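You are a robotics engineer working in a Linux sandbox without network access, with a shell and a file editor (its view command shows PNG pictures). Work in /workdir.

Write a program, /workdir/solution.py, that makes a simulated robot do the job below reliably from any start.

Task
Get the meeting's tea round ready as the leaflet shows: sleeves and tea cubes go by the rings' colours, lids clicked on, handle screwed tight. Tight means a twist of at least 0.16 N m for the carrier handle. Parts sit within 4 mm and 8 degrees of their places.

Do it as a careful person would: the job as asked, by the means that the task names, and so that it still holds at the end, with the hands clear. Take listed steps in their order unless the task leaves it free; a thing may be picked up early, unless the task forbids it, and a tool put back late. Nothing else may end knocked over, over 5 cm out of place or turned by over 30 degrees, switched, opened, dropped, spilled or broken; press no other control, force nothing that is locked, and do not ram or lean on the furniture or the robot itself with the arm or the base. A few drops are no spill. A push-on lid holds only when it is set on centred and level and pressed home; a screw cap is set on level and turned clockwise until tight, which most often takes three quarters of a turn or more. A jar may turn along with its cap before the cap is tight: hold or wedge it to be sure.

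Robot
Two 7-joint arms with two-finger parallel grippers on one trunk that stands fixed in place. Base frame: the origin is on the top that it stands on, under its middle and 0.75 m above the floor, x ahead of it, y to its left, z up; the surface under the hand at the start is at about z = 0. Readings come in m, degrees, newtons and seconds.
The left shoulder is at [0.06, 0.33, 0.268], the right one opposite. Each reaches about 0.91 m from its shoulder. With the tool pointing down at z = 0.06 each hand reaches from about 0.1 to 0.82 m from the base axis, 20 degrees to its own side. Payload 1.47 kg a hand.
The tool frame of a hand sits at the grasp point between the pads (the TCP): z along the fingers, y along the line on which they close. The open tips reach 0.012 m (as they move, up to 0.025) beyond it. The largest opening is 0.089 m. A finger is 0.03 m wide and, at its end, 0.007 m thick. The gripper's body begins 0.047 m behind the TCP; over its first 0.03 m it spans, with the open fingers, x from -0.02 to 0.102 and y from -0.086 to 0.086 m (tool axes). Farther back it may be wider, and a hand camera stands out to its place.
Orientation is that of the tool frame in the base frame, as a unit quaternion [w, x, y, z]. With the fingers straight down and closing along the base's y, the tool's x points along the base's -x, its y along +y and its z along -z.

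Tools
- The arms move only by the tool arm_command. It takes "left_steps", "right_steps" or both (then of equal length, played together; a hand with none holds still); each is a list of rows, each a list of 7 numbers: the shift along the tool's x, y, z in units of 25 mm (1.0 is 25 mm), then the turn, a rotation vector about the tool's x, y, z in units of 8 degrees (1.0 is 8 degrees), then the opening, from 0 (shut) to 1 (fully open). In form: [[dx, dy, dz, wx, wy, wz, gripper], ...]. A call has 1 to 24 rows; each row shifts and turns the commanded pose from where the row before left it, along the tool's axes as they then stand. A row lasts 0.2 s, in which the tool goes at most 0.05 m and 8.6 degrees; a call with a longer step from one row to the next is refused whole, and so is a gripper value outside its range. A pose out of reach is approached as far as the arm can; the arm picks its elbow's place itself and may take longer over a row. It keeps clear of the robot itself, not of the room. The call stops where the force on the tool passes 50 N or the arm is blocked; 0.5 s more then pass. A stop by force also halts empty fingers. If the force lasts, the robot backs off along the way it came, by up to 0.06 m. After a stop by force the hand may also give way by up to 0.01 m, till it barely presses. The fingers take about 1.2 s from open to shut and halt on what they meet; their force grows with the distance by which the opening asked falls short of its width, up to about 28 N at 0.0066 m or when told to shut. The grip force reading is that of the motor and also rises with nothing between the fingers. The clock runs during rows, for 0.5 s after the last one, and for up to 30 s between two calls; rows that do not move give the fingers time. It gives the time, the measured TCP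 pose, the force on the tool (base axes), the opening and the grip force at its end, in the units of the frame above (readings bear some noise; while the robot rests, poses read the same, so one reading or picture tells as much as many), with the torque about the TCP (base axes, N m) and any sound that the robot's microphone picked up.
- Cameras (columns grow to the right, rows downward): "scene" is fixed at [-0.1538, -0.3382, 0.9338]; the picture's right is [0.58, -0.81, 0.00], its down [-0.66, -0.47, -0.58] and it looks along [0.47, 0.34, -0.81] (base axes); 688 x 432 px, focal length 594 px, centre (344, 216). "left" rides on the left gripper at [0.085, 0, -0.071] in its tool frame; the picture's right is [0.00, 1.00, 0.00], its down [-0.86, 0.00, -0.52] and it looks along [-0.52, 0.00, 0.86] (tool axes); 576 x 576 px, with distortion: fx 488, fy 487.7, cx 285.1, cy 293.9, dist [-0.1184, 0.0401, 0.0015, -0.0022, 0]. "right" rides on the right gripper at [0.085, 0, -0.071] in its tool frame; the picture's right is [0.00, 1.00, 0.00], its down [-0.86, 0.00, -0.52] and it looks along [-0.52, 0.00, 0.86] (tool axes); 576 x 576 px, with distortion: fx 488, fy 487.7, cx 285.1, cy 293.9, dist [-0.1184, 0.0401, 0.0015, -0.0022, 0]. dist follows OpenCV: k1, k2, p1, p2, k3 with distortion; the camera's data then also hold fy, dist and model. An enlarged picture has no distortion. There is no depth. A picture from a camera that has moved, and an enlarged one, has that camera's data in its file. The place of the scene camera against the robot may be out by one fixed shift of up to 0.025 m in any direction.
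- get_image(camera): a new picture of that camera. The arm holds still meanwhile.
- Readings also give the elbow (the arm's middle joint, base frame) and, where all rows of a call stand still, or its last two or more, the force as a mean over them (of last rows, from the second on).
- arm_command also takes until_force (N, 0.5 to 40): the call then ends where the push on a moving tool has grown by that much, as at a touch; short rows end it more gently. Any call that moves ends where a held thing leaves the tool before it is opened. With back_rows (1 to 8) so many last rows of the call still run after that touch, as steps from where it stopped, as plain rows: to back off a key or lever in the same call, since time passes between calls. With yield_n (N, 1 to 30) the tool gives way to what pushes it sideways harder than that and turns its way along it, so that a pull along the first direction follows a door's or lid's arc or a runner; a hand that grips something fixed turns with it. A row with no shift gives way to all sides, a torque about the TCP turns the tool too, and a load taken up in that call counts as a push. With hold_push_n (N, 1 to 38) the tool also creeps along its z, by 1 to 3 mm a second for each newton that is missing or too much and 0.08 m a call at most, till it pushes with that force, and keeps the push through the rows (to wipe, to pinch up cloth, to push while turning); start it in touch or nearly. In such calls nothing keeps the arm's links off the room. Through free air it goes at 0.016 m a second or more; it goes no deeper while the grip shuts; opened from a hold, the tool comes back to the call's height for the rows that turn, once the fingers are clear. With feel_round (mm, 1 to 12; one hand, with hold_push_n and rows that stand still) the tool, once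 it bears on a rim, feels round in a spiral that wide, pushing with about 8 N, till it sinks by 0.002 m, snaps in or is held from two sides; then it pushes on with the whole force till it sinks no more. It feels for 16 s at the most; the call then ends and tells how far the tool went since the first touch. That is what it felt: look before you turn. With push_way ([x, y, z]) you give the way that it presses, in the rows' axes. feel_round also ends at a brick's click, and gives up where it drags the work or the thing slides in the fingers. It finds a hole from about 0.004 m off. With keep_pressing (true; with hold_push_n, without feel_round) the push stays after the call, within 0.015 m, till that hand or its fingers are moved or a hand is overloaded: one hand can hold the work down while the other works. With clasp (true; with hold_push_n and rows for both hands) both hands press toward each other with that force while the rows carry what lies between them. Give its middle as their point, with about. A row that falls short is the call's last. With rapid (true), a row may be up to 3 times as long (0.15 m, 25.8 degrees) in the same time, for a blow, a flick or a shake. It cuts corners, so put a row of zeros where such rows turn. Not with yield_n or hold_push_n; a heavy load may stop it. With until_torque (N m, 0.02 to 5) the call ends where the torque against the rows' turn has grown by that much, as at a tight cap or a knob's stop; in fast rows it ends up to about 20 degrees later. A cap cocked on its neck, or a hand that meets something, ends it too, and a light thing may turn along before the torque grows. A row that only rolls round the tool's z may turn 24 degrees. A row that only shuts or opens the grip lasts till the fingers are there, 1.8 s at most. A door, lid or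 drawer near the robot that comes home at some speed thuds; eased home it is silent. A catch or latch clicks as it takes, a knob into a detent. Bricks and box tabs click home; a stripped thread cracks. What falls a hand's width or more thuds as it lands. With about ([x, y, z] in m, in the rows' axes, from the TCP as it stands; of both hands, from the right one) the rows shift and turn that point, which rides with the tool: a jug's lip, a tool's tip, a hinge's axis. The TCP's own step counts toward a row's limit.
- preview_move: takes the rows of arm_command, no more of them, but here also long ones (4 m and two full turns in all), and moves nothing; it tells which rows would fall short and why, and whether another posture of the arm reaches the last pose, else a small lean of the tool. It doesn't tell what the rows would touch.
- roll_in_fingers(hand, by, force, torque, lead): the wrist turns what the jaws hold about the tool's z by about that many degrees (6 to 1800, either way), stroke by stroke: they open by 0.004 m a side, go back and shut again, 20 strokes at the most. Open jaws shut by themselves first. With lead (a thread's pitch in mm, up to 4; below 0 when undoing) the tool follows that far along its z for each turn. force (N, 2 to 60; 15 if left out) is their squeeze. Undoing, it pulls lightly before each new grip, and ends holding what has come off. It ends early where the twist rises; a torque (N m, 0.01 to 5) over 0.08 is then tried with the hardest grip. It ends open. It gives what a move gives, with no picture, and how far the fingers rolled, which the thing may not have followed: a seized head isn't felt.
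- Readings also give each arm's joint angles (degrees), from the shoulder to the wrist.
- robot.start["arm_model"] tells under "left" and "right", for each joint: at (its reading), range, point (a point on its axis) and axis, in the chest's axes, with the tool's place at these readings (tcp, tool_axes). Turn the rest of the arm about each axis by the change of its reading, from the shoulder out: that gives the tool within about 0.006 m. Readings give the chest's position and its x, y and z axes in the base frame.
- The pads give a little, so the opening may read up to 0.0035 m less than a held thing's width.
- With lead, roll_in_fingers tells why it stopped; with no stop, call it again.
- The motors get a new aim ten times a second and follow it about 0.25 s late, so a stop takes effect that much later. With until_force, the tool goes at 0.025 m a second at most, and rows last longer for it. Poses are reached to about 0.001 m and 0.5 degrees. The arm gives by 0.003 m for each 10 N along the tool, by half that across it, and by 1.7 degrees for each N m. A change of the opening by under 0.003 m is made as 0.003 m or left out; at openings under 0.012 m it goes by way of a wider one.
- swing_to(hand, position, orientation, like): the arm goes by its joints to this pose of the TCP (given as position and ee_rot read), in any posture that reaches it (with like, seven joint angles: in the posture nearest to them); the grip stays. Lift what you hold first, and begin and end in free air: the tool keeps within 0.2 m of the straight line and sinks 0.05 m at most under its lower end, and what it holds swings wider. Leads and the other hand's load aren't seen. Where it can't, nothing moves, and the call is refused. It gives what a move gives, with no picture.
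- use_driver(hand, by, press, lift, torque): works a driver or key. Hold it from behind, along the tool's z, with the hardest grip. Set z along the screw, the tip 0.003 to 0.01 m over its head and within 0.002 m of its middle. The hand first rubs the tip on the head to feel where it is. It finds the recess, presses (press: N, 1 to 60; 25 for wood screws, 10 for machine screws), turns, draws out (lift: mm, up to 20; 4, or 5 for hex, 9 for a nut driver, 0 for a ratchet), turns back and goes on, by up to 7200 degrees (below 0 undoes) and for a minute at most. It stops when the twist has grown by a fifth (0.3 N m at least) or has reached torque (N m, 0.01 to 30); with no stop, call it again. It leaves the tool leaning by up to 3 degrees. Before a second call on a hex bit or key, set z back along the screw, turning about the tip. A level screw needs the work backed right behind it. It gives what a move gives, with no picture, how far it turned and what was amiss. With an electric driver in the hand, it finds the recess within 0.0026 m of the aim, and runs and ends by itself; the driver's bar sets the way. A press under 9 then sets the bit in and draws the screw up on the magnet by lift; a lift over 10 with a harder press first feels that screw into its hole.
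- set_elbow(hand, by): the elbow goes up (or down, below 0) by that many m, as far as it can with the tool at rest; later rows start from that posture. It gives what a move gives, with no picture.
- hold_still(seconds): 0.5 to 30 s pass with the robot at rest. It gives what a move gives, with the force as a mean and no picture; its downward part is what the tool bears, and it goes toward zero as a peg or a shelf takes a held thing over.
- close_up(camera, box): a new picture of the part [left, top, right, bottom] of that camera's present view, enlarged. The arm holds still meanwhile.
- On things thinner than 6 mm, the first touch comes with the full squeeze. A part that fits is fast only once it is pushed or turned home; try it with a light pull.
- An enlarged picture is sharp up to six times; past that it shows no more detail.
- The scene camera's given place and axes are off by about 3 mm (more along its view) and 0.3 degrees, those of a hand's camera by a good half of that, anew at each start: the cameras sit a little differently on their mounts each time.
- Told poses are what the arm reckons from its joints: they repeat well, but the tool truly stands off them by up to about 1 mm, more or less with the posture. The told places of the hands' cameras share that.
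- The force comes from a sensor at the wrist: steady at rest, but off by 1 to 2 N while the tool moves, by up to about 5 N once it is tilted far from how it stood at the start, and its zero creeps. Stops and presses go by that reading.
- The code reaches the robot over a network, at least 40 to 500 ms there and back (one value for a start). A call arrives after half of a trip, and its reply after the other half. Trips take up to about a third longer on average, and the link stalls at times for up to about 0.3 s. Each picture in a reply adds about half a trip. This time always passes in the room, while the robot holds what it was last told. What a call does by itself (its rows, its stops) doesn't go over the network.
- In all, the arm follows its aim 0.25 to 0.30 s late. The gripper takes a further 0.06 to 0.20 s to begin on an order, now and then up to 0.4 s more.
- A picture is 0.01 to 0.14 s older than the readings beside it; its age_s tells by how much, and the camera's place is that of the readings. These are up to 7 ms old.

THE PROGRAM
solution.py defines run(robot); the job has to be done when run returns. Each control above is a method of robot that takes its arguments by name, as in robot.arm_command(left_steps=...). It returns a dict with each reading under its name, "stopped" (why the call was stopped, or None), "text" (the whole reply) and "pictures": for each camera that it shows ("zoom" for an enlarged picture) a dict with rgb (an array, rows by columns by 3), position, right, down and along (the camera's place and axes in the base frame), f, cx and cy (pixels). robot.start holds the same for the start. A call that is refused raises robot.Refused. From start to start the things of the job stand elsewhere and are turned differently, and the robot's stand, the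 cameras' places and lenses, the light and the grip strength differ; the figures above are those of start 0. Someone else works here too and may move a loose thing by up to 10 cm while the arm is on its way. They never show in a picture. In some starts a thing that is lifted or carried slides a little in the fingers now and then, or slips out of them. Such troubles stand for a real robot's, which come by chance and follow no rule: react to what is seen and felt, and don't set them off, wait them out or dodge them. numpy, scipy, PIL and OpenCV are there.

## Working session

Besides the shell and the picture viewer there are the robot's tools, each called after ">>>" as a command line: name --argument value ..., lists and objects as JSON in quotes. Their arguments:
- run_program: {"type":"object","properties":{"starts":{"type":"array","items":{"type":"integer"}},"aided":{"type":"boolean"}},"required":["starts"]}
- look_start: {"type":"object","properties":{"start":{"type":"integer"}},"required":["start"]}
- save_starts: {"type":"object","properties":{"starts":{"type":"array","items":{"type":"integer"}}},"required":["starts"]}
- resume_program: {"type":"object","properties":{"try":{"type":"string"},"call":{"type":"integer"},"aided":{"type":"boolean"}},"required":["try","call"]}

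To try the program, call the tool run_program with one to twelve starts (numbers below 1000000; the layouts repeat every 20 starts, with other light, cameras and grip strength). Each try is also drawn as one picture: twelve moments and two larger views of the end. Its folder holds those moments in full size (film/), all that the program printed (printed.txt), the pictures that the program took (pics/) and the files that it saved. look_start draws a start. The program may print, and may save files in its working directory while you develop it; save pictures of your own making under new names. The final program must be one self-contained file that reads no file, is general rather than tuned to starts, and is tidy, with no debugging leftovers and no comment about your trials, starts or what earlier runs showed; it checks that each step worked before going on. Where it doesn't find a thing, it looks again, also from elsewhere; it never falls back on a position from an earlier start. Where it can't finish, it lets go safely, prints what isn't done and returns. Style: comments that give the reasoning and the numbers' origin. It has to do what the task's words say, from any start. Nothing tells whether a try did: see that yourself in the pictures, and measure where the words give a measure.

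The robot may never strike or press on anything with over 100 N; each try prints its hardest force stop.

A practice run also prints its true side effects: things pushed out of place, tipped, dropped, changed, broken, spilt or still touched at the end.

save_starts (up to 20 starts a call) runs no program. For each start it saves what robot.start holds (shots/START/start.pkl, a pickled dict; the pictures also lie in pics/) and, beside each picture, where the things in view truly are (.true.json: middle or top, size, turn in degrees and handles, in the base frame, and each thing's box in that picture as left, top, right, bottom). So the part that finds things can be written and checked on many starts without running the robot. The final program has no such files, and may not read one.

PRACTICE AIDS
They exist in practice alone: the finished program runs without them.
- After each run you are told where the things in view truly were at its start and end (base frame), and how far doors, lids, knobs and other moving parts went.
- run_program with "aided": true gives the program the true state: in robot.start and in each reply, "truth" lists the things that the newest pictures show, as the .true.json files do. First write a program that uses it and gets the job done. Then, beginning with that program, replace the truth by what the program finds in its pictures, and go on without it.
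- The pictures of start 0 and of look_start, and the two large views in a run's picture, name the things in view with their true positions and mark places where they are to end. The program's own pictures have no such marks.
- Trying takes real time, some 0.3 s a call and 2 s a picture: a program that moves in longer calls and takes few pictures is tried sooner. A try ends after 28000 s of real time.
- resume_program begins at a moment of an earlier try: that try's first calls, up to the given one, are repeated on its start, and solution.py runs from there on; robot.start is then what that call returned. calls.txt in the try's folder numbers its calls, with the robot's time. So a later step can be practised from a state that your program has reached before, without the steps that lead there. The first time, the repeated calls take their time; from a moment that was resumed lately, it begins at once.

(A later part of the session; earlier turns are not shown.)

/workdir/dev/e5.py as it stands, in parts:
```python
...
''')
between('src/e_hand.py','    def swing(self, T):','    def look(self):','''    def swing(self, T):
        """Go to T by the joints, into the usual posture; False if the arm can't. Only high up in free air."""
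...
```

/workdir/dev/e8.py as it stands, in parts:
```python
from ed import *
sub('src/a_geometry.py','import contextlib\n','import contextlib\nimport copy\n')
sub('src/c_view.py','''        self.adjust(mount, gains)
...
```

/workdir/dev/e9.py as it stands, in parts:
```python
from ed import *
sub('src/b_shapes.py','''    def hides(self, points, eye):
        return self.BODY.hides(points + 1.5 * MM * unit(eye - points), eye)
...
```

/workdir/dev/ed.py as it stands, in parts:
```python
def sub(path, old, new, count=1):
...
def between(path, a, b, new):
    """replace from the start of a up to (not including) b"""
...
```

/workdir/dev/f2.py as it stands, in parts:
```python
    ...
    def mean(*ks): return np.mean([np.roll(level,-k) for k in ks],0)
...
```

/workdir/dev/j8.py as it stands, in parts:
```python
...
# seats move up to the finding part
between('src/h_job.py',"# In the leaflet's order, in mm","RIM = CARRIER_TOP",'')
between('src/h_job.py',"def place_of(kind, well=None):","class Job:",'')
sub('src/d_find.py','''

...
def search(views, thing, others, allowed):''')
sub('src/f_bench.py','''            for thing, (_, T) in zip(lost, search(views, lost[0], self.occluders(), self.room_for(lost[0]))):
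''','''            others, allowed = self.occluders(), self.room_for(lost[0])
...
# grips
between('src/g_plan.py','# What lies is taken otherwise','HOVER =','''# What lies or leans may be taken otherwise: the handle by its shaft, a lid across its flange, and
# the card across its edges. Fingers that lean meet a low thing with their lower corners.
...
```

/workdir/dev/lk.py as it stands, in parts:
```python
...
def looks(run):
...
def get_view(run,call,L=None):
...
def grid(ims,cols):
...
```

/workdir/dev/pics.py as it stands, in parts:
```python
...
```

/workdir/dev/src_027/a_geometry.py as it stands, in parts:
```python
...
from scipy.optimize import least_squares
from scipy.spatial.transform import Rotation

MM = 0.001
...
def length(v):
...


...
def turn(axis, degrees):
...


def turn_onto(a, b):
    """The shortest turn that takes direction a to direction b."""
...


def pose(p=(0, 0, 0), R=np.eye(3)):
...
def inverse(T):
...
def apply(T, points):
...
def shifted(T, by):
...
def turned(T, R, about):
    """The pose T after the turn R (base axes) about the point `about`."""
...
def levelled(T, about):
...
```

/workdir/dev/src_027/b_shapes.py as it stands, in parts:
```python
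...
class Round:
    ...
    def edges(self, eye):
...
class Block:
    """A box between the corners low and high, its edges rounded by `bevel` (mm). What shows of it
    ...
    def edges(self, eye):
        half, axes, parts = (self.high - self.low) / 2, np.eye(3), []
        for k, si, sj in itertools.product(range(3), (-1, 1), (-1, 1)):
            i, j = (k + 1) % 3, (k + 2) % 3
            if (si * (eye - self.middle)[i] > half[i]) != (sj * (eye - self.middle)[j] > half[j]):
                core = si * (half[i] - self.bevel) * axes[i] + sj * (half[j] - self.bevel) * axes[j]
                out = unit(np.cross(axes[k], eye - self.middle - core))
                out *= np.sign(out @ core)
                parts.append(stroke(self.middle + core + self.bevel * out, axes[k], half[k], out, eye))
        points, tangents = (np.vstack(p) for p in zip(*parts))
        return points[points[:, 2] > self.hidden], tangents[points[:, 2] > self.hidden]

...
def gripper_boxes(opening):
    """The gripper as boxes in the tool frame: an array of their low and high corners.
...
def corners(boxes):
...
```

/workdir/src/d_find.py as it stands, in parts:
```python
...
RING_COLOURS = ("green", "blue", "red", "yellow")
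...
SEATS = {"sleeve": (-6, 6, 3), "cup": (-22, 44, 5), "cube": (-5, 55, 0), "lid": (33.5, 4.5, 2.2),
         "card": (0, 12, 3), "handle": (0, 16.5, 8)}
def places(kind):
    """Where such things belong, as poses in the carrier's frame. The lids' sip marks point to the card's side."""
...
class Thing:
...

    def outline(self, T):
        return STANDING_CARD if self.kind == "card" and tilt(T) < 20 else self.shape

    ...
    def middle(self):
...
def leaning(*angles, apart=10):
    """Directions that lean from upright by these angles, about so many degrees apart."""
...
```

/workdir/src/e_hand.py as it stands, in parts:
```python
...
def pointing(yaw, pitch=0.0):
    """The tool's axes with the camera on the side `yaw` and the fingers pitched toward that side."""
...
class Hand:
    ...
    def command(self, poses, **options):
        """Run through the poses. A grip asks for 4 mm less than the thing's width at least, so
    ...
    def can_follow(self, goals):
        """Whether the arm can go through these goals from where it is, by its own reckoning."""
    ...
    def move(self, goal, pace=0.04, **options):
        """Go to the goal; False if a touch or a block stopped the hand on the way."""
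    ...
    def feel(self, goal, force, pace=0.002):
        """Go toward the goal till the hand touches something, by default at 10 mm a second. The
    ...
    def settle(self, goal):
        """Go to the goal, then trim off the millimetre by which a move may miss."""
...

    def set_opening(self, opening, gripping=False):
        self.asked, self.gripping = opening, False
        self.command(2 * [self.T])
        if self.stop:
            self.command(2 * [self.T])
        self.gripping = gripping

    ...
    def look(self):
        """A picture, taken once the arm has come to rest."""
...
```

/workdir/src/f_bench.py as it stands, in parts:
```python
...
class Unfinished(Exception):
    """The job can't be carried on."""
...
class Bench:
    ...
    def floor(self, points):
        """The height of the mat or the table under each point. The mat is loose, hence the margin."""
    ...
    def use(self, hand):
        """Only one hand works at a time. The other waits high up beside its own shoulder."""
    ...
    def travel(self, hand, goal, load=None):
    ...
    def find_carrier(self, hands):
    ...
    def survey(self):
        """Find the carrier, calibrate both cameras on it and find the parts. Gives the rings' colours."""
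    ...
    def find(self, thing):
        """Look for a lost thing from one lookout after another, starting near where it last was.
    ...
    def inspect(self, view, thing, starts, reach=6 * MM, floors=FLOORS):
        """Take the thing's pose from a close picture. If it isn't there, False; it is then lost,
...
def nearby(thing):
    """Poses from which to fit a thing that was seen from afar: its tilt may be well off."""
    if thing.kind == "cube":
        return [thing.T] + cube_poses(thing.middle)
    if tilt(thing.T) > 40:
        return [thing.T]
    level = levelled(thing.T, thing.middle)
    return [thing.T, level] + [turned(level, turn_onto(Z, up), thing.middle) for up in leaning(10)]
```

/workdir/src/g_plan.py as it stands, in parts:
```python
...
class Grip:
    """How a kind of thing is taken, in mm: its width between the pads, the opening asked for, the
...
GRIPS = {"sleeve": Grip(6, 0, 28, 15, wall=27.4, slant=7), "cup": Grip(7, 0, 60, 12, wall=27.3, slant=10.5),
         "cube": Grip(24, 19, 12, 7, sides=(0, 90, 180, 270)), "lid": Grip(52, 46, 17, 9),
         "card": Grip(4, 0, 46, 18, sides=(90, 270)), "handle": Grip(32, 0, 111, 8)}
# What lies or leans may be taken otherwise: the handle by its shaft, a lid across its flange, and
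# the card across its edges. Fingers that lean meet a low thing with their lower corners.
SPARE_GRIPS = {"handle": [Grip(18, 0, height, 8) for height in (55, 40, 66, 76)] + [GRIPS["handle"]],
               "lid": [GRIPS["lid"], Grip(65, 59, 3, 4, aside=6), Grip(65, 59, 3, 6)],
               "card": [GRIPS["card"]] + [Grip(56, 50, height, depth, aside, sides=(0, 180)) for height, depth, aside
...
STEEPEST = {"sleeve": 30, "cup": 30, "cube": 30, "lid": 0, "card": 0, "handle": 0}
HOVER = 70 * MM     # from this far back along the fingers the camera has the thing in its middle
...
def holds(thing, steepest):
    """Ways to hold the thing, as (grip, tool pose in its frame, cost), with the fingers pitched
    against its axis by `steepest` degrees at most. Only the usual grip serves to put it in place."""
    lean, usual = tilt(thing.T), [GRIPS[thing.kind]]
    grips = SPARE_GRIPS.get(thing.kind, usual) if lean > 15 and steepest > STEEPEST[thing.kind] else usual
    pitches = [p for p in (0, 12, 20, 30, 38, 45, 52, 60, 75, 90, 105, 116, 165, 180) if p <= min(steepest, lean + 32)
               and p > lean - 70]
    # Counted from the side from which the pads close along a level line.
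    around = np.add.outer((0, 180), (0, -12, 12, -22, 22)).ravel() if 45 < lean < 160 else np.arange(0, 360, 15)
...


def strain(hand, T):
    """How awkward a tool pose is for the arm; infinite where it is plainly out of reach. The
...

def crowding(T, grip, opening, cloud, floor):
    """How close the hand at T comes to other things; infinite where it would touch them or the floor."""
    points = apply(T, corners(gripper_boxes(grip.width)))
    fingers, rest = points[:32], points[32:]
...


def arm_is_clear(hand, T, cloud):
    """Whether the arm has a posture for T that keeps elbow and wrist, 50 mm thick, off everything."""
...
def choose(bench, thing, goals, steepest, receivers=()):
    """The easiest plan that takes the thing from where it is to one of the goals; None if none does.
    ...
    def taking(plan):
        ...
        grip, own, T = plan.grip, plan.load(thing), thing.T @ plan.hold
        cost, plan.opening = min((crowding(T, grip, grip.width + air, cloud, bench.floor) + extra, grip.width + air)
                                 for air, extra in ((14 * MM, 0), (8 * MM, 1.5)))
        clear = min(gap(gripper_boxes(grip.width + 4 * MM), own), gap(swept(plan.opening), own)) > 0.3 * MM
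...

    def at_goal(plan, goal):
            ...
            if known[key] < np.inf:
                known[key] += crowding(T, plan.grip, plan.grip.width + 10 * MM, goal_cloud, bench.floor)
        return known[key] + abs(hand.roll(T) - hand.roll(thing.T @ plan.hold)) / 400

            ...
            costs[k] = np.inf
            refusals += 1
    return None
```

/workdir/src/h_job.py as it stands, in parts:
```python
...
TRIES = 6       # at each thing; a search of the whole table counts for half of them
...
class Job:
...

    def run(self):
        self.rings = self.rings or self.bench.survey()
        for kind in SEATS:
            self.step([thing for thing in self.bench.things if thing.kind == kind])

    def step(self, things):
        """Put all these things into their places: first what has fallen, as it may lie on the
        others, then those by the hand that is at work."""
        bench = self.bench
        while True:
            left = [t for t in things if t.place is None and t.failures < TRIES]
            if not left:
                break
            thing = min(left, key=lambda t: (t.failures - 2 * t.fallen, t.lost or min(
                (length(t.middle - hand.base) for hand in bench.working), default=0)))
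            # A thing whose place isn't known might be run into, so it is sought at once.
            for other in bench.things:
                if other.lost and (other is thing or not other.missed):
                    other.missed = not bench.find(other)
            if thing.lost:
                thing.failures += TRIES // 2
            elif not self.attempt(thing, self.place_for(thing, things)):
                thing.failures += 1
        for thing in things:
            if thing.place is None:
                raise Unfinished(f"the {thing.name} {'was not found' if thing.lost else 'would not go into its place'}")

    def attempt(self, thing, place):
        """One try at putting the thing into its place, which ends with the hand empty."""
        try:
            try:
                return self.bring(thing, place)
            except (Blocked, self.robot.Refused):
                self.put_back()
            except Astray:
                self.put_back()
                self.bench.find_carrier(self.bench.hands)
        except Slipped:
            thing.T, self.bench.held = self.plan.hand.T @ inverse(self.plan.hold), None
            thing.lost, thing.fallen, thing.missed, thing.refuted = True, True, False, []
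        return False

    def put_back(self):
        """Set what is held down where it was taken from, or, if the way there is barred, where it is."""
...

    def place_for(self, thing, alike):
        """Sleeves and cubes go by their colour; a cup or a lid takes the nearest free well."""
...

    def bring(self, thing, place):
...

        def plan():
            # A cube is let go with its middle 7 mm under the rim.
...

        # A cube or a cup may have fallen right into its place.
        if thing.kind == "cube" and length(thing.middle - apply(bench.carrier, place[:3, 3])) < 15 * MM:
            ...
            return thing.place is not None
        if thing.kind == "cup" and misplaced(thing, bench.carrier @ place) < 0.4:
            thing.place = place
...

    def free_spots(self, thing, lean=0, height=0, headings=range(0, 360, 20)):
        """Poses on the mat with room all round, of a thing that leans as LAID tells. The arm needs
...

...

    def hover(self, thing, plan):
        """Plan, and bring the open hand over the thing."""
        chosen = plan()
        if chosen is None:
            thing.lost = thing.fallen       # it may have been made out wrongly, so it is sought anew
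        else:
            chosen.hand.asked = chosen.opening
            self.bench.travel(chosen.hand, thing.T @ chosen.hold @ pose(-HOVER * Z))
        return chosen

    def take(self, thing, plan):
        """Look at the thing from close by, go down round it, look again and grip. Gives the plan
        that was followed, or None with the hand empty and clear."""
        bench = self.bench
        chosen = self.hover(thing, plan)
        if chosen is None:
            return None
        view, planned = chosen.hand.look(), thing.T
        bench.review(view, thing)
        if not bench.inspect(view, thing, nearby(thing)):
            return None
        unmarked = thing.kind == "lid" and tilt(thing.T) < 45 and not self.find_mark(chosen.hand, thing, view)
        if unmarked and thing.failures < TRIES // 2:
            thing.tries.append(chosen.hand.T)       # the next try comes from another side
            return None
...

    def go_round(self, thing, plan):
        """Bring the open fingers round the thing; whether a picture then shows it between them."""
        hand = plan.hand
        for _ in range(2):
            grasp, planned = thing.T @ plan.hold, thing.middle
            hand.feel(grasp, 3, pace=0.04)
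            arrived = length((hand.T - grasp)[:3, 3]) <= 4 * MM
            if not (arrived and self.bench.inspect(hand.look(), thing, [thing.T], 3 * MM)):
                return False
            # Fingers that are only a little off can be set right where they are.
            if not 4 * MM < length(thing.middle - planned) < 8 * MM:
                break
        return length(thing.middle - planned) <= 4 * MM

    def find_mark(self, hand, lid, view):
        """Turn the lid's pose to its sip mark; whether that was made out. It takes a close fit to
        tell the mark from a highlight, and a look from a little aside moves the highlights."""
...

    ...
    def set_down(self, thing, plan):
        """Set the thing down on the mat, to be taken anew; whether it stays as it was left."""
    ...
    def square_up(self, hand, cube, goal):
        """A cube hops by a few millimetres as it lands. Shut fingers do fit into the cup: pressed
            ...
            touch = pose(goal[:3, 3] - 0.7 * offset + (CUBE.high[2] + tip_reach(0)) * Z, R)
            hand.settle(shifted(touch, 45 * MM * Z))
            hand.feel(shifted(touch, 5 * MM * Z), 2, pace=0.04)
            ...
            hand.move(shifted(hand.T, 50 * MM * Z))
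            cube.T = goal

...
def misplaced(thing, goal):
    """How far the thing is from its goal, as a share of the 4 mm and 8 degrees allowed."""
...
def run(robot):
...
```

```bash
cd /workdir; python3 dev/ds.py 028 | cut -c1-900
```

```text
== 028_start101
DROP green cube at [381, 45, 132] |f256 S266/6s:[352,-18,20] t0 err[0.5,-0.4,-0.1] tt0 P:0/0 => green cube OK 0.38
DROP red cube at [430, 50, 134] |f300 S309/14s:[335,152,41] t31 err[1.4,-0.6,4.6] tt148 P:none P:none X |f309 S319/7s:[335,153,35] t32 err[0.6,0.3,-1.2] tt148 P:0/0 => yellow cube FAILED 2.41 P:none P:none X |f380 S389/4s:- S393/2s:[334,150,55] t6 err[-4.5,-1.4,24.4] tt180 P:0/0 => blue cube OK 0.14
DROP card at [283, 99, 118] |f760 S769/4s:[251,105,15] t109 err[0.7,-0.0,-1.0] tt74 P:none P:none P:none X |f769 S779/4s:[250,105,15] t109 err[0.4,-0.0,-1.5] tt74 P:none P:none P:none X |f779 S787/4s:[250,105,15] t109 err[0.1,0.0,-0.6] tt74 P:none P:none P:none X GAVE UP the card was not found |f787 S795/3s:[250,105,15] t109 err[0.4,-0.1,-1.1] tt74 P:none P:35/60 P:none P:35/60 P:1/0
DROP handle at [371, 132, 232] |f837 S846/33s:[346,269,22] t88 P:none P:36/52 P:none P:52/38
SLIP |f860 S869/40s:[292,261,23] t89 P:none P:37/52 P:1/0
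SLIP |f902 S911/32s:[273,431,71] t0 P:0/0
SLIP |f921 S930/37s:[285,400,71] t0 P:0/0 => handle OK 0.08

END real3250 cpu384 mem278
== 028_start103
DROP green cube at [409, 20, 133] |f258 S267/3s:[337,-46,31] t0 err[0.4,0.2,-0.0] tt90 P:none P:none X |f267 S277/3s:[339,-46,31] t0 err[2.3,-0.4,-0.0] tt90 P:3/0 I339=0.46[335,-41,31]t0 S339/0s:- => blue cube FAILED 0.00 |f339 S344/0s:- S349/0s:- S353/0s:- S357/6s:[334,-50,56] t4 err[0.3,-1.0,0.9] tt0 P:0/0 => yellow cube OK 0.36
DROP red cube at [434, -46, 133] |f402 S411/6s:- S415/5s:[349,-9,48] t0 err[1.5,0.0,0.0] tt90 P:12/12 => red cube OK 0.10
DROP card at [222, 51, 119] |f878 S887/8s:[182,31,7] t108 err[-0.4,-0.3,-1.0] tt104 P:none P:none P:18/0 P:none P:34/60 P:none P:29/60 I935=0.56[345,-194,30]t13 P:22/0 I940=0.53[345,-187,34]t9 P:9/0 I945=0.03[341,-200,31]t0 S945/6s:- X |f947 S956/8s:[367,-199,9] t91 err[0.7,-0.7,-1.0] tt90 P:none P:none P:none X |f956 S964/8s:[367,-198,10] t90 err[0.9,-0.4,-0.0] tt90 P:none P:30/60 I987=0.54[346,-187,30]t12 P:12/0 I992=0.33[347,-187,35]t7 S992/5s:[366,-201,8] t89 err[0.1,-2.0,-2.1] tt90 X P:none P:none P:none X GAVE UP the card was not found |f992 S1001/8s:[366,-198,10] t95 err[0.4,0.5,-0.0] tt90 P:none P:none P:4/1 P:none P:none P:3/1 P:none P:29/60 P:0/0
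DROP handle at [384, -1, 231] |f1057 S1067/39s:[457,6,47] t94 P:none P:none P:4/1 P:none P:37/52 P:1/0 => handle OK 0.06

END real4128 cpu529 mem295
== 028_start105
DROP green cube at [325, -106, 135] |f256 S266/6s:[285,-175,20] t0 err[0.8,1.0,-0.0] tt0 P:0/0 => green cube OK 0.28
DROP red cube at [430, -2, 133] |f326 S335/7s:[390,82,48] t0 err[0.3,0.7,-0.0] tt90 P:none P:none X |f335 S345/3s:[390,82,48] t0 err[0.2,1.0,0.0] tt90 P:12/12 => yellow cube OK 0.23
DROP card at [282, 49, 117] |f575 S584/1s:[271,71,30] t13 err[0.2,0.5,-0.5] tt13 P:none P:none X |f584 S594/2s:[272,71,30] t9 err[1.4,0.4,-1.0] tt13 P:none P:none X |f594 S602/2s:[271,72,30] t13 err[-0.1,1.0,-1.4] tt13 P:none P:none X |f602 S610/2s:[274,71,29] t6 err[2.6,-0.0,-1.6] tt13 P:none P:none X |f610 S618/2s:[271,72,29] t13 err[-0.0,1.0,-1.8] tt13 P:none P:none X GAVE UP the card was not found |f618 S626/2s:[273,71,30] t7 err[2.2,0.2,-0.8] tt13 P:none P:24/60 P:none P:27/60 P:0/0
DROP handle at [383, 49, 233] |f668 S678/38s:[392,-26,99] t0 P:0/0 => handle OK 0.06

END real2267 cpu175 mem237
== 028_start107
DROP green cube at [311, -82, 134] |f268 S277/6s:[288,-111,20] t0 err[0.1,0.8,-0.0] tt90 P:0/0 P:0/0 => green cube OK 0.39
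DROP red cube at [376, 92, 134] |f348 S358/4s:[332,164,20] t0 err[-0.5,0.9,-0.0] tt0 P:none P:none X |f358 S368/3s:[333,163,20] t0 err[-0.5,0.4,-0.0] tt0 P:0/0 => yellow cube OK 0.40
DROP card at [222, 101, 118] |f564 S573/1s:[222,100,31] t0 err[-0.1,0.4,-0.0] tt0 P:0/0 => card OK 0.54
DROP handle at [225, -5, 232] |f610 S620/36s:[242,82,23] t89 err[-0.4,-0.6,0.1] tt88 P:none P:none P:none X |f620 S630/33s:[242,83,23] t89 err[-0.1,-0.1,0.1] tt88 P:none P:none P:none X |f630 S638/37s:[242,83,23] t89 err[-0.4,-0.0,0.1] tt88 P:none P:none P:none X |f638 S646/36s:[242,83,23] t89 err[-0.2,0.0,0.1] tt88 P:none P:none P:none X |f646 S654/36s:[242,83,23] t89 err[-0.1,0.1,0.1] tt88 P:none P:none P:none X GAVE UP the handle was not found
END real1708 cpu320 mem234
== 028_start109
DROP green cube at [354, 15, 136] |f259 S268/5s:[300,-65,20] t0 err[0.2,-1.5,-0.0] tt90 P:none P:none X |f268 S278/6s:[299,-62,20] t7 err[-0.7,0.7,-0.4] tt90 P:12/12
DROP red cube at [314, 92, 134] |f292 S301/4s:[239,153,20] t0 err[-0.2,-0.9,-0.1] tt90 P:0/0 => red cube OK 0.40
DROP card at [221, 100, 118] |f602 S611/1s:[222,103,34] t14 err[0.4,-0.1,-3.1] tt14 P:14/0 P:0/0
SLIP |f622 S631/1s:[228,94,35] t4 err[3.6,-4.0,-1.3] tt14 P:4/0 P:13/0 => card OK 0.19
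DROP handle at [386, 12, 232] |f696 S706/34s:[392,-65,72] t0 P:0/0 => handle OK 0.07

END real2470 cpu183 mem232
== 028_start113
DROP red cube at [380, 95, 134] |f303 S312/4s:[333,140,56] t2 err[-0.5,0.4,0.8] tt90 P:none P:none X |f312 S322/9s:[335,139,55] t10 err[1.8,-0.9,0.1] tt90 P:0/0 => blue cube OK 0.39
DROP green cube at [370, 21, 135] |f356 S365/5s:[339,-50,20] t0 err[-0.9,0.5,-0.0] tt0 P:0/0 => green cube OK 0.14
DROP card at [282, 100, 118] |f578 S587/4s:[253,132,14] t80 err[2.2,0.2,0.1] tt78 P:none P:none P:10/0 X P:none P:none P:10/0 P:none P:35/52 P:none P:30/60 P:4/0 => card OK 0.18
DROP handle at [396, -46, 232] |f706 S715/26s:[402,-123,72] t0 P:0/0 => handle OK 0.03

END real2526 cpu163 mem238
== 028_start116
DROP red cube at [429, -100, 133] |f273 S282/2s:[431,-104,31] t0 err[-0.3,-0.5,0.0] tt0 P:0/0 => blue cube OK 0.25
DROP green cube at [370, -91, 132] |f333 S343/4s:[319,-159,20] t0 err[-0.7,-0.6,0.0] tt90 P:none P:none X |f343 S353/3s:[322,-157,20] t8 err[1.6,0.7,-0.5] tt90 P:none P:44/38 P:none P:none X |f358 S367/4s:[321,-157,20] t8 err[1.3,0.9,0.4] tt90 P:none P:45/38 P:none P:none X |f371 S380/3s:[322,-157,19] t8 err[1.5,0.9,-0.5] tt90 P:none P:44/38 P:none P:none X |f385 S394/6s:[321,-157,20] t8 err[1.5,0.8,0.3] tt90 P:none P:45/38 P:none P:none X GAVE UP the green cube was not found |f398 S407/3s:[322,-157,20] t8 err[1.5,0.7,-0.5] tt90 P:11/0 P:12/0 => lid OK 0.24
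DROP card at [282, -51, 120] |f548 S557/1s:[268,-29,29] t20 err[0.0,-0.2,-1.2] tt20 P:none P:0/20 P:none P:3/20 P:1/0 => card OK 0.18
DROP handle at [313, -262, 232] |f667 S676/42s:[293,-330,71] t0 P:0/0 => handle OK 0.07

END real2836 cpu163 mem234
== 028_start118
DROP red cube at [406, 124, 132] |f255 S264/3s:[332,202,32] t8 err[0.0,-0.9,1.2] tt90 P:none P:none X |f264 S274/3s:[332,204,31] t0 err[-0.5,0.7,0.0] tt90 P:12/12 => yellow cube FAILED 5.63 P:none P:none X |f338 S347/4s:- S351/9s:- S357/3s:[334,201,39] t2 err[-0.1,0.0,8.3] tt90 P:0/0 => blue cube OK 0.27
DROP green cube at [341, -10, 134] |f391 S400/5s:[312,-75,20] t0 err[0.8,-0.1,-0.0] tt0 P:0/0 => green cube OK 0.29
DROP card at [283, 150, 119] |f620 S629/1s:[268,158,31] t18 err[0.4,1.0,0.8] tt21 P:none P:6/12 P:none P:10/30 I638=0.69[262,153,29]t36 I646=0.61[265,154,30]t30 X P:none P:16/30 P:none P:7/12 I655=0.48[264,163,32]t38 S655/10s:[245,166,19] t134 err[-23.2,8.6,-11.0] tt21 I659=0.33[264,167,19]t32 S659/4s:[264,156,28] t28 err[-4.0,-0.7,-1.5] tt21 X P:none P:5/30 P:none P:11/12 I668=0.45[266,161,31]t0
Error: not enough values to unpack (expected 2, got 0)

END real1585 cpu233 mem238
```

```bash
cd /workdir/dev
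sed -n '/DROP card/,$p' ../runs/028_start103/trace.txt | cut -c1-150 | head -34; cat > k6.py <<'EOF'
exec(open('lk.py').read())
ims=[]
for R,cs in (('028_start103',(925,935,940)),('028_start118',(638,646,655))):
    L=looks(R); print([k for k in sorted(L) if cs[0]-20<k<cs[-1]+5])
    for c in cs:
        c=min(L,key=lambda k:abs(k-c)); v,tr=get_view(R,c,L); ims.append(gam(v.raw,1.3)); print(c,[u for u in tr if 'card' in u['name']])
grid(ims,3)
EOF
python3 k6.py
```

```text
1782 DROP card at [222, 51, 119]
1784 find card state f878
1797 search#887 cpu8 found ['card@[182,31,7] t108 err[-0.4,-0.3,-1.0] tt104 yaw4'] missing ['green cube']
1797 take card call 887 real2511
1797 plan card NONE cpu0.0 
1797 plan card NONE cpu0.2 
1797 plan card right lean18/0 roll-71/145 open70 goal[320, -252] cpu0.5 
1811   inspect#891 card 1.00 @[182,31,5] t105 err[-0.5,-0.2,-2.6] tt104 yaw0 
1817   inspect#894 card 1.00 @[181,31,6] t104 err[-0.7,-0.2,-2.3] tt104 yaw1 
1829   load#900 card 1.0 1.0 @[343,-259,24] t90 err[0.7,0.6,-0.8] tt89 yaw48 w 56.0 moved [-0.7, 0.2, 0.9]
1845   inspect#910 card 1.00 @[344,-260,9] t94 err[2.3,0.1,-1.1] tt90 yaw-2 
1845 take card call 910 real2574
1845 plan card NONE cpu0.0 
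1845 plan card right lean34/60 roll-33/-50 open70 goal[342, -190] cpu0.7 
1853   inspect#914 card 1.00 @[341,-259,8] t89 err[-1.3,1.0,-1.6] tt90 yaw-0 
1853 plan card NONE cpu0.0 
1853 plan card right lean29/60 roll-34/-50 open70 goal[342, -190] cpu0.7 
1862   inspect#919 card 1.00 @[341,-259,9] t89 err[-1.0,1.3,-1.0] tt90 yaw-15 
1872   load#925 card 1.0 1.0 @[344,-190,45] t0 err[1.7,-0.2,-0.6] tt1 yaw0 w 56.0 moved [0.9, 0.0, 1.6]
1887   inspect#935 card 0.56 @[345,-194,30] t13 err[-21.4,4.4,20.0] tt90 yaw7 
1887 take card call 935 real2634
1887 plan card right lean22/0 roll47/34 open18 goal[283, 0] cpu0.0 
1896   inspect#940 card 0.53 @[345,-187,34] t9 err[-21.4,10.9,23.7] tt90 yaw-3 
1896 plan card right lean9/0 roll38/34 open18 goal[283, 0] cpu0.0 
1904   inspect#945 card 0.03 @[341,-200,31] t0 err[-24.9,-1.9,21.0] tt90 yaw-6 LOST
1904 search#945 cpu6 found [] missing ['card', 'green cube']
1914   take FAILED card
1914 find card state f947
1927 search#956 cpu8 found ['card@[367,-199,9] t91 err[0.7,-0.7,-1.0] tt90 yaw-68'] missing ['green cube']
1927 take card call 956 real2677
1927 plan card NONE cpu0.0 
1927 plan card NONE cpu0.2 
1927 plan card NONE cpu0.4 
1927   take FAILED card
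[910, 914, 919, 925, 935, 940]
925 [{'name': 'room card', 'centre': [0.342, -0.19, 0.046], 'size': [0.056, 0.004, 0.046], 'yaw': 70.0, 'tilt': 1, 'foot_top_z': [0.023, 0.07]}]
935 [{'name': 'room card', 'centre': [0.366, -0.198, 0.01], 'size': [0.056, 0.004, 0.046], 'yaw': 70.0, 'tilt': 90, 'foot_top_z': [0.008, 0.012]}]
940 [{'name': 'room card', 'centre': [0.366, -0.198, 0.01], 'size': [0.056, 0.004, 0.046], 'yaw': 70.0, 'tilt': 90, 'foot_top_z': [0.008, 0.012]}]
[625, 629, 633, 638, 641, 646, 650, 655, 659]
638 [{'name': 'room card', 'centre': [0.268, 0.157, 0.03], 'size': [0.056, 0.004, 0.046], 'yaw': -90.0, 'tilt': 21, 'foot_top_z': [0.008, 0.052]}]
646 [{'name': 'room card', 'centre': [0.268, 0.157, 0.03], 'size': [0.056, 0.004, 0.046], 'yaw': -90.0, 'tilt': 21, 'foot_top_z': [0.008, 0.052]}]
655 [{'name': 'room card', 'centre': [0.268, 0.157, 0.03], 'size': [0.056, 0.004, 0.046], 'yaw': -90.0, 'tilt': 21, 'foot_top_z': [0.008, 0.052]}]
```

View /workdir/dev/v.png

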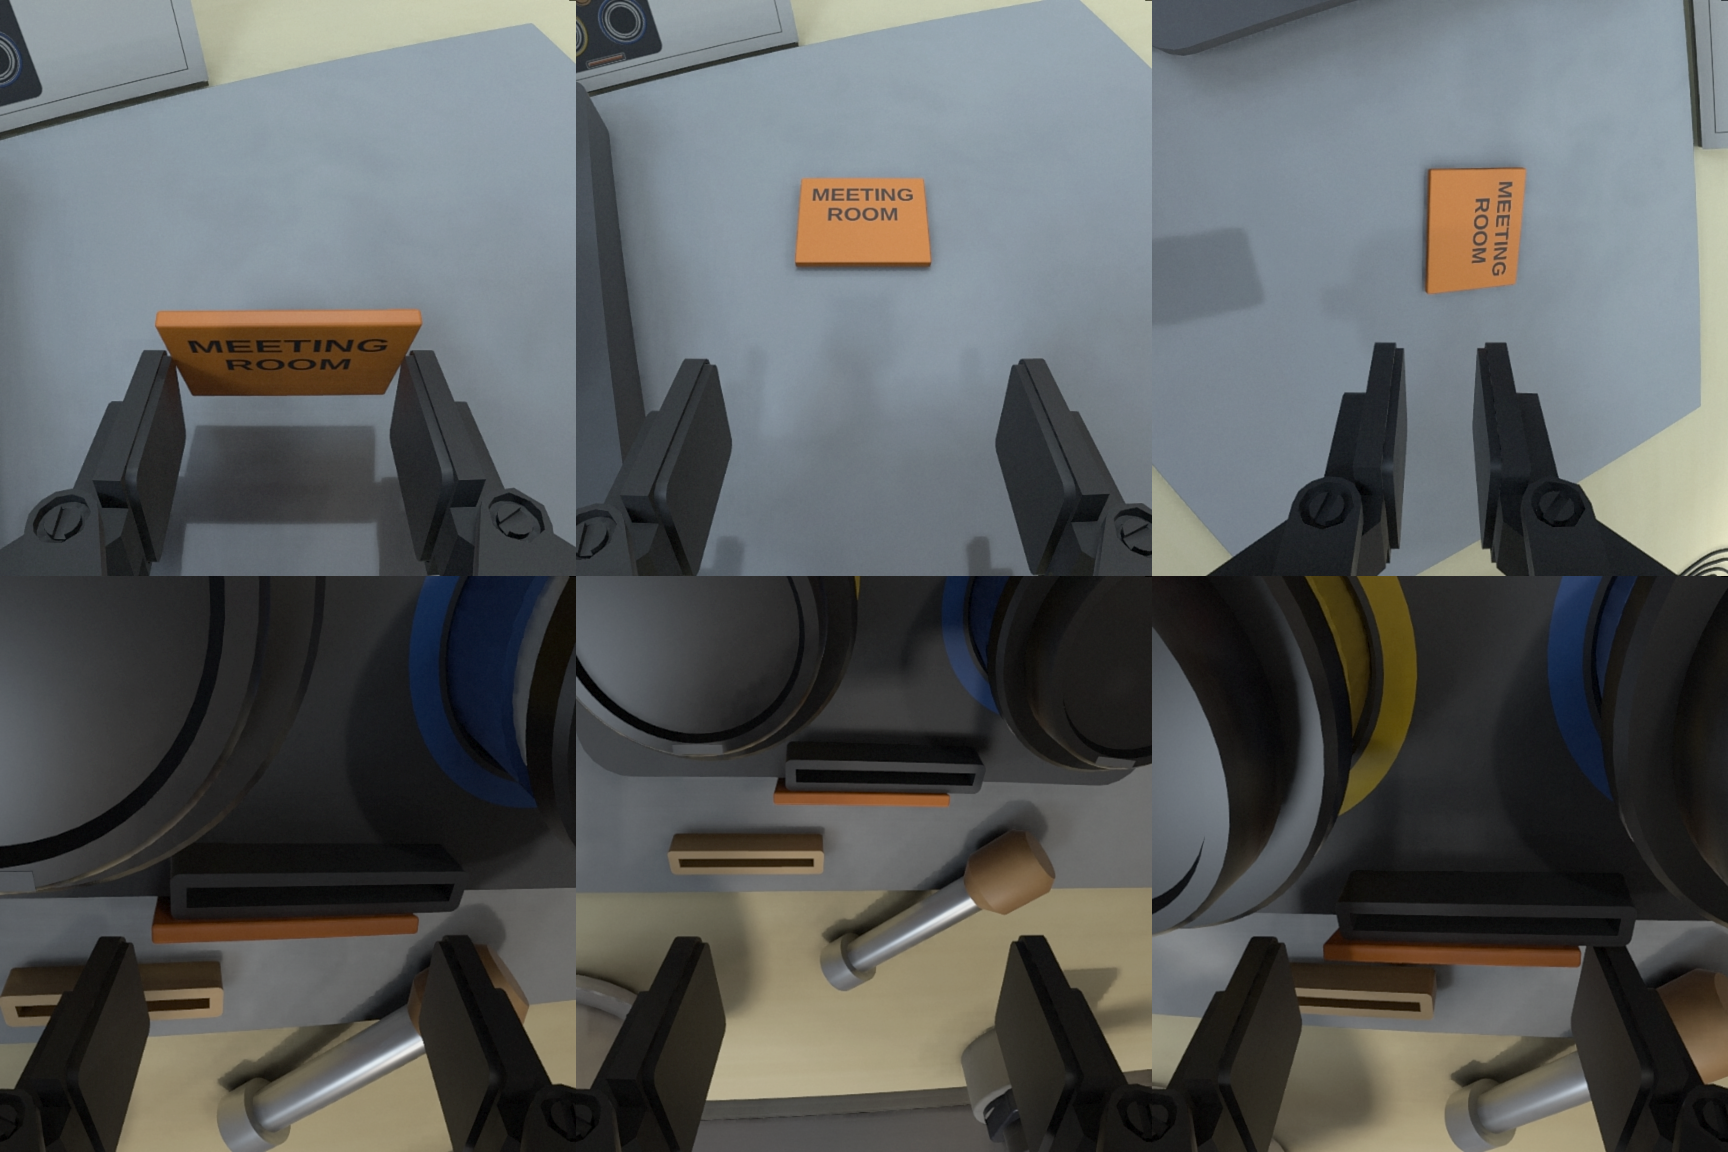

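```bash
cd /workdir/dev; cp -r ../src src_028; cat > /tmp/e4.py <<'EOF'
import sys; sys.path.insert(0,'/workdir/dev')
from ed import *
sub('src/a_geometry.py','from scipy.spatial.transform','from scipy.spatial import KDTree\nfrom scipy.spatial.transform')
sub('src/b_shapes.py','''        half, axes, parts = (self.high - self.low) / 2, np.eye(3), []
''','''        half, axes = (self.high - self.low) / 2, np.eye(3)
        parts = [np.zeros((2, 0, 3))]       # an eye inside the box sees no outline
''')
sub('src/f_bench.py','''    level = levelled(thing.T, thing.middle)
    return [thing.T, level] + [turned(level, turn_onto(Z, up), thing.middle) for up in leaning(10)]
''','''    level = levelled(thing.T, thing.middle)
    toppled = [level @ pose(2 * MM * Z, turn(Y, side * 90)) for side in (-1, 1) if thing.kind == "card"]
    return [thing.T, level] + [turned(level, turn_onto(Z, up), thing.middle) for up in leaning(10)] + toppled
''')
sub('src/g_plan.py','''# What lies or leans may be taken otherwise: the handle by its shaft, a lid across its flange, and
# the card across its edges. Fingers that lean meet a low thing with their lower corners.
''','''# What lies, leans or stands in a tight spot may be taken otherwise: the handle by its shaft, a lid
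# across its flange, the card across its edges, and a cube with the pads' outer half. Fingers that
# lean meet a low thing with their lower corners.
''')
sub('src/g_plan.py','''               "lid": [GRIPS["lid"], Grip(65''','''               "cube": [GRIPS["cube"], Grip(24, 19, 12, 9, aside=9, sides=GRIPS["cube"].sides)],
               "lid": [GRIPS["lid"], Grip(65''')
sub('src/g_plan.py','if lean > 15 and steepest > STEEPEST[thing.kind] else usual','if steepest > STEEPEST[thing.kind] else usual')
sub('src/g_plan.py','''def crowding(T, grip, opening, cloud, floor):
    """How close the hand at T comes to other things; infinite where it would touch them or the floor."""
    points = apply(T, corners(gripper_boxes(grip.width)))''','''def crowding(T, width, opening, cloud, floor):
    """How close the hand at T, shutting from this opening to this width, comes to other things;
    infinite where it would touch them or the floor."""
    points = apply(T, corners(gripper_boxes(width)))''')
sub('src/g_plan.py','crowding(T, grip, grip.width + air, cloud, bench.floor) + extra, grip.width + air)\n                                 for air, extra in ((14 * MM, 0), (8 * MM, 1.5)))',
 'crowding(T, grip.width, opening, cloud, bench.floor) + extra, opening)\n                                 for opening, extra in ((grip.width + 14 * MM, 0), (grip.width + 8 * MM, 1.5)))')
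sub('src/g_plan.py','crowding(T, plan.grip, plan.grip.width + 10 * MM','crowding(T, plan.grip.width, plan.grip.width + 10 * MM')
sub('src/g_plan.py','''            refusals += 1
    return None
''','''            refusals += 1
    return None


def choose_drag(bench, thing):
    """How shut fingers, pressed on its top, can draw a low thing out of a tight spot: a hand, its
    tool's pose at the touch, and a level shift. None if they can't."""
    cloud, body = bench.cloud(thing), apply(thing.T, thing.shape.skin)
    central = body[np.hypot(*(body - thing.middle)[:, :2].T) < 10 * MM]
    if len(central) == 0 or np.ptp(body[:, 2]) > 50 * MM:
        return None
    top = np.r_[thing.middle[:2], central[:, 2].max()]
    beside = KDTree(cloud[cloud[:, 2] > body[:, 2].min() + 5 * MM, :2])

    def hindrance(shift):
        """How much of the thing brushes others on the way, and how much it lacks of 40 mm of room at the end."""
        room = np.array([beside.query((body + share * shift)[:, :2])[0] for share in np.linspace(0.2, 1, 9)])
        return 30 * (room < 6 * MM).mean() + max(0, 4 - room[-1].min() / (10 * MM)) + length(shift) / 0.1

    def touching(R):
        tips = corners(gripper_boxes(0)[:2]) @ R.T
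        return pose(top - tips[tips[:, 2] < tips[:, 2].min() + 2 * MM].mean(0), R)

    shifts = [turn(Z, a) @ X * far for a in range(0, 360, 15) for far in (0.05, 0.09)]
    shifts = sorted((shift for shift in shifts if bench.floor([top + shift]).all()), key=hindrance)[:8]
    touches = [touching(turn_onto(Z, up) @ pointing(a)) for up in leaning(0, 15, 30) for a in range(0, 360, 30)]
    touches = sorted(itertools.product(bench.hands, touches), key=lambda touch: strain(*touch))
    touches = [(hand, T) for hand, T in touches
               if strain(hand, T) < np.inf and crowding(T, 0, 0, cloud, bench.floor) < np.inf]
    for shift, (hand, T) in itertools.product(shifts, touches[:40]):
        way = [shifted(T, share * shift) for share in np.linspace(0, 1, 7)]
        if (all(strain(hand, S) + crowding(S, 0, 0, cloud, bench.floor) < np.inf for S in way)
                and arm_is_clear(hand, T, cloud) and arm_is_clear(hand, way[-1], cloud)):
            bench.use(hand)
            if hand.can_follow([T @ pose(-HOVER * Z), T, way[-1]]):
                return hand, T, shift
    return None
''')
sub('src/e_hand.py','''    def set_opening(''','''    def drag(self, touch, motion):
        """Press shut fingers on a thing's top, which they meet at about the pose `touch`, and take it
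        through a level motion."""
        self.settle(touch @ pose(-45 * MM * Z))
        self.feel(touch @ pose(-5 * MM * Z), 2, pace=0.04)
        self.feel(touch @ pose(3 * MM * Z), 1.5)
        dragged = motion @ self.T
        way = self.way(self.T, dragged, max(1 * MM, length((dragged - self.T)[:3, 3]) / 17))[:18]
        self.command(3 * [self.T] + way + 2 * [dragged], hold_push_n=3, push_way=(-self.T[2, :3]).tolist())
        self.move(self.T @ pose(-50 * MM * Z))

    def set_opening(''')
between('src/h_job.py','''            hand.settle(shifted(touch, 45 * MM * Z))''','''            cube.T = goal''','''            hand.drag(touch, shifted(turned(np.eye(4), twist, cube.middle), offset))
''')
between('src/h_job.py','    def run(self):','    def put_back(','''    def run(self):
        self.rings = self.rings or self.bench.survey()
        while any(thing.place is None for thing in self.bench.things):
            self.step()

    def step(self):
        """One try at one thing of the leaflet's first step that is still open."""
        bench = self.bench
        kind = next(kind for kind in SEATS if any(t.kind == kind and t.place is None for t in bench.things))
        thing = min((t for t in bench.things if t.kind == kind and t.place is None), key=self.rank)
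        if thing.failures >= TRIES:
            raise Unfinished(f"the {thing.name} {'was not found' if thing.missed else 'would not go into its place'}")
        # A thing whose place isn't known might be run into, so it is sought at once.
        for other in bench.things:
            if other.lost and (other is thing or not other.missed):
                other.missed = not bench.find(other)
        if thing.lost:
            thing.failures += TRIES // 2
        elif not self.attempt(thing):
            thing.failures += 1

    def rank(self, thing):
        """First comes what has fallen, as it may lie on the others. Then the hand that is at work
        clears its side, beginning with the far wells, so that nothing is carried over a full one."""
        urgency = thing.failures - 2 * thing.fallen + TRIES * (thing.failures >= TRIES)
        if thing.lost:
            return urgency, 2, 0
        across = all(hand.sign * (thing.middle - self.bench.carrier[:3, 3])[1] < 0 for hand in self.bench.working)
        return urgency, across, -self.place_for(thing)[0, 3]

    def attempt(self, thing):
        """One try at putting the thing into its place, which ends with the hand empty."""
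        try:
            try:
                return self.bring(thing, self.place_for(thing))
            except (Blocked, self.robot.Refused):
                self.put_back()
            except Astray:
                self.put_back()
                self.bench.find_carrier(self.bench.hands)
        except Slipped:
            held, self.bench.held = self.bench.held, None
            held.lose(self.plan.hand.T @ inverse(self.plan.hold))
        return False

''')
sub('src/d_find.py','''    def outline(self, T):''','''    def lose(self, T):
        """It was last at T, and may have fallen anyhow from there."""
        self.T, self.lost, self.fallen, self.missed, self.refuted = T, True, True, False, []

    def outline(self, T):''')
between('src/h_job.py','    def place_for(','        def plan():','''    def place_for(self, thing):
        """Sleeves and cubes go by their colour; a cup or a lid takes the nearest free well."""
        if thing.colour in RING_COLOURS:
            return places(thing.kind)[self.rings.index(thing.colour)]
        free = [T for T in places(thing.kind) if not self.placed_at(T[:3, 3], thing.kind)]
        return min(free, key=lambda T: length((self.bench.carrier @ T)[:3, 3] - thing.middle))

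    def placed_at(self, spot, *kinds):
        """The things of these kinds that have been put into the well at this spot of the carrier."""
        return [t for t in self.bench.things
                if t.kind in kinds and t.place is not None and length((t.place[:3, 3] - spot)[:2]) < 15 * MM]

    def bring(self, thing, place):
        """One try at putting the thing into its place; whether it is seen to sit there."""
        bench = self.bench
        receivers = self.placed_at(place[:3, 3], "sleeve", "cup", "cube")

''')
between('src/h_job.py','        # A cube or a cup may have fallen right into its place.','        if thing.kind == "cup" and misplaced','''        # A cube may have fallen into a cup, or a cup right into its place.
        for cup in self.placed_at(apply(inverse(bench.carrier), thing.middle), "cup") if thing.kind == "cube" else []:
            return self.adopt(thing, cup, place)
''')
sub('src/h_job.py','''    def free_spots(''','''    def adopt(self, cube, cup, place):
        """A cube that has fallen into a cup is out of the open fingers' reach. In its own it is
        set square. Another cup changes wells with its own, as the cups are all alike."""
        bench = self.bench
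        own, = self.placed_at(place[:3, 3], "cup")
        if cup is own:
            hand, = bench.working
            if self.square_up(hand, cube, bench.carrier @ place) and misplaced(cube, bench.carrier @ place) < 0.8:
                cube.place = place
        elif not self.placed_at(cup.place[:3, 3], "cube"):
            well, own.place = own.place, None
            chosen = self.take(own, lambda: choose(bench, own, self.free_spots(own), STEEPEST["cup"]))
            if chosen is not None and self.set_down(own, chosen):
                cup.place = None
                cube.lose(bench.carrier @ place)
                self.bring(cup, well)
        return cube.place is not None

    def free_spots(''')
between('src/h_job.py','    def hover(','    def take(','''    def hover(self, thing, plan):
        """Plan, and bring the open hand over the thing."""
        chosen = plan()
        if chosen is None:
            self.draw_out(thing)
        else:
            chosen.hand.asked = chosen.opening
            self.bench.travel(chosen.hand, thing.T @ chosen.hold @ pose(-HOVER * Z))
        return chosen

    def draw_out(self, thing):
        """Drag a thing that the open fingers can't get round into the open."""
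        chosen = choose_drag(self.bench, thing)
        if chosen is None:
            thing.lost = thing.fallen       # it may have been made out wrongly, so it is sought anew
            return
        hand, touch, shift = chosen
        hand.asked, planned = 0, thing.middle
        self.bench.travel(hand, touch @ pose(-HOVER * Z))
        if self.bench.inspect(hand.look(), thing, nearby(thing)) and length(thing.middle - planned) < 6 * MM:
            hand.drag(shifted(touch, thing.middle - planned), pose(shift))
            thing.lose(shifted(thing.T, shift))

''')
between('src/h_job.py','    def go_round(','    def find_mark(','''    def go_round(self, thing, plan):
        """Bring the open fingers round the thing; whether a picture then shows it between them."""
        hand = plan.hand
        for _ in range(2):
            grasp, planned = thing.T @ plan.hold, thing.T
            hand.feel(grasp, 3, pace=0.04)
            arrived = length((hand.T - grasp)[:3, 3]) <= 4 * MM
            if not (arrived and self.bench.inspect(hand.look(), thing, [thing.T], 3 * MM)):
                return False
            # Fingers that are only a little off can be set right where they are.
            off = length(apply(thing.T - planned, plan.grip.height * Z))
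            if not 4 * MM < off < 8 * MM:
                break
        return off <= 4 * MM

''')
EOF
python3 /tmp/e4.py; cd ..; awk 'length>120 {print FILENAME":"FNR": "$0}' src/*.py; dev/build.sh; python3 dev/names.py | grep -v -i "unused local" | head; cat dev/fl.py | head -50
```

```text
2100 solution.py
undefined []
unused ['run']
unused methods []
long lines []
# offline harness for fallen things
exec(open('/workdir/dev/st.py').read())
NAME={'sleeve':'sleeve','cup':'small tea cup','cube':'cube','lid':'lid','card':'card','handle':'handle'}
def case(run,f):
    j=state(run,f'f{f}'); L=looks(run); calls=[c for c in L if c>f][:2]
    vs=[get_view(run,c,L) for c in calls[::-1]]
    name=[l for l in lines(run,f'state f{f}$')][0][5:].split('state')[0].replace('find','').strip()
    t=[t for t in j.bench.things if t.lost and t.name==name][0]
    j.bench.working={[h for h in j.bench.hands if h.side==L[calls[0]]['side']][0]}
    return j,t,[v for v,_ in vs],vs[0][1]
def desc(t,T,tr):
    m=apply(T,t.shape.middle); s=f"{np.round(m*1000).astype(int).tolist()} t{tilt(T):.0f}"
    c=[(length(np.array(u['centre'])-m),u) for u in tr or [] if NAME[t.kind] in u['name'] and (t.colour not in RING_COLOURS or t.colour in u['name'])]
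    if c:
        d,u=min(c,key=lambda a:a[0]); s+=f" d{d*1000:.0f} tt{u['tilt']}"
    return s
def cases(pat,kind):
    for run in sorted(glob.glob('/workdir/runs/'+pat)):
        run=run.split('/')[-1]; L=lines(run,'.')
        for a,b in zip(L,L[1:]):
            if 'DROP' in a and kind in a:
                k=[l for l in L[L.index(a):] if 'state f' in l][0]; yield run,int(k.split('state f')[1])
def detect(run,f):
    j,t,vs,tr=case(run,f); t0=time.time()
    r=seated(vs,t,j.bench.carrier,j.bench.occluders(),j.bench.room_for(t)) or search(vs,t,j.bench.occluders(),j.bench.room_for(t))
    print(run[4:],f,f'{time.time()-t0:.0f}s',' | '.join(f'{s:.2f} '+desc(t,T,tr) for s,T in r[:3]),flush=True)
    return j,t,vs,tr,r
```

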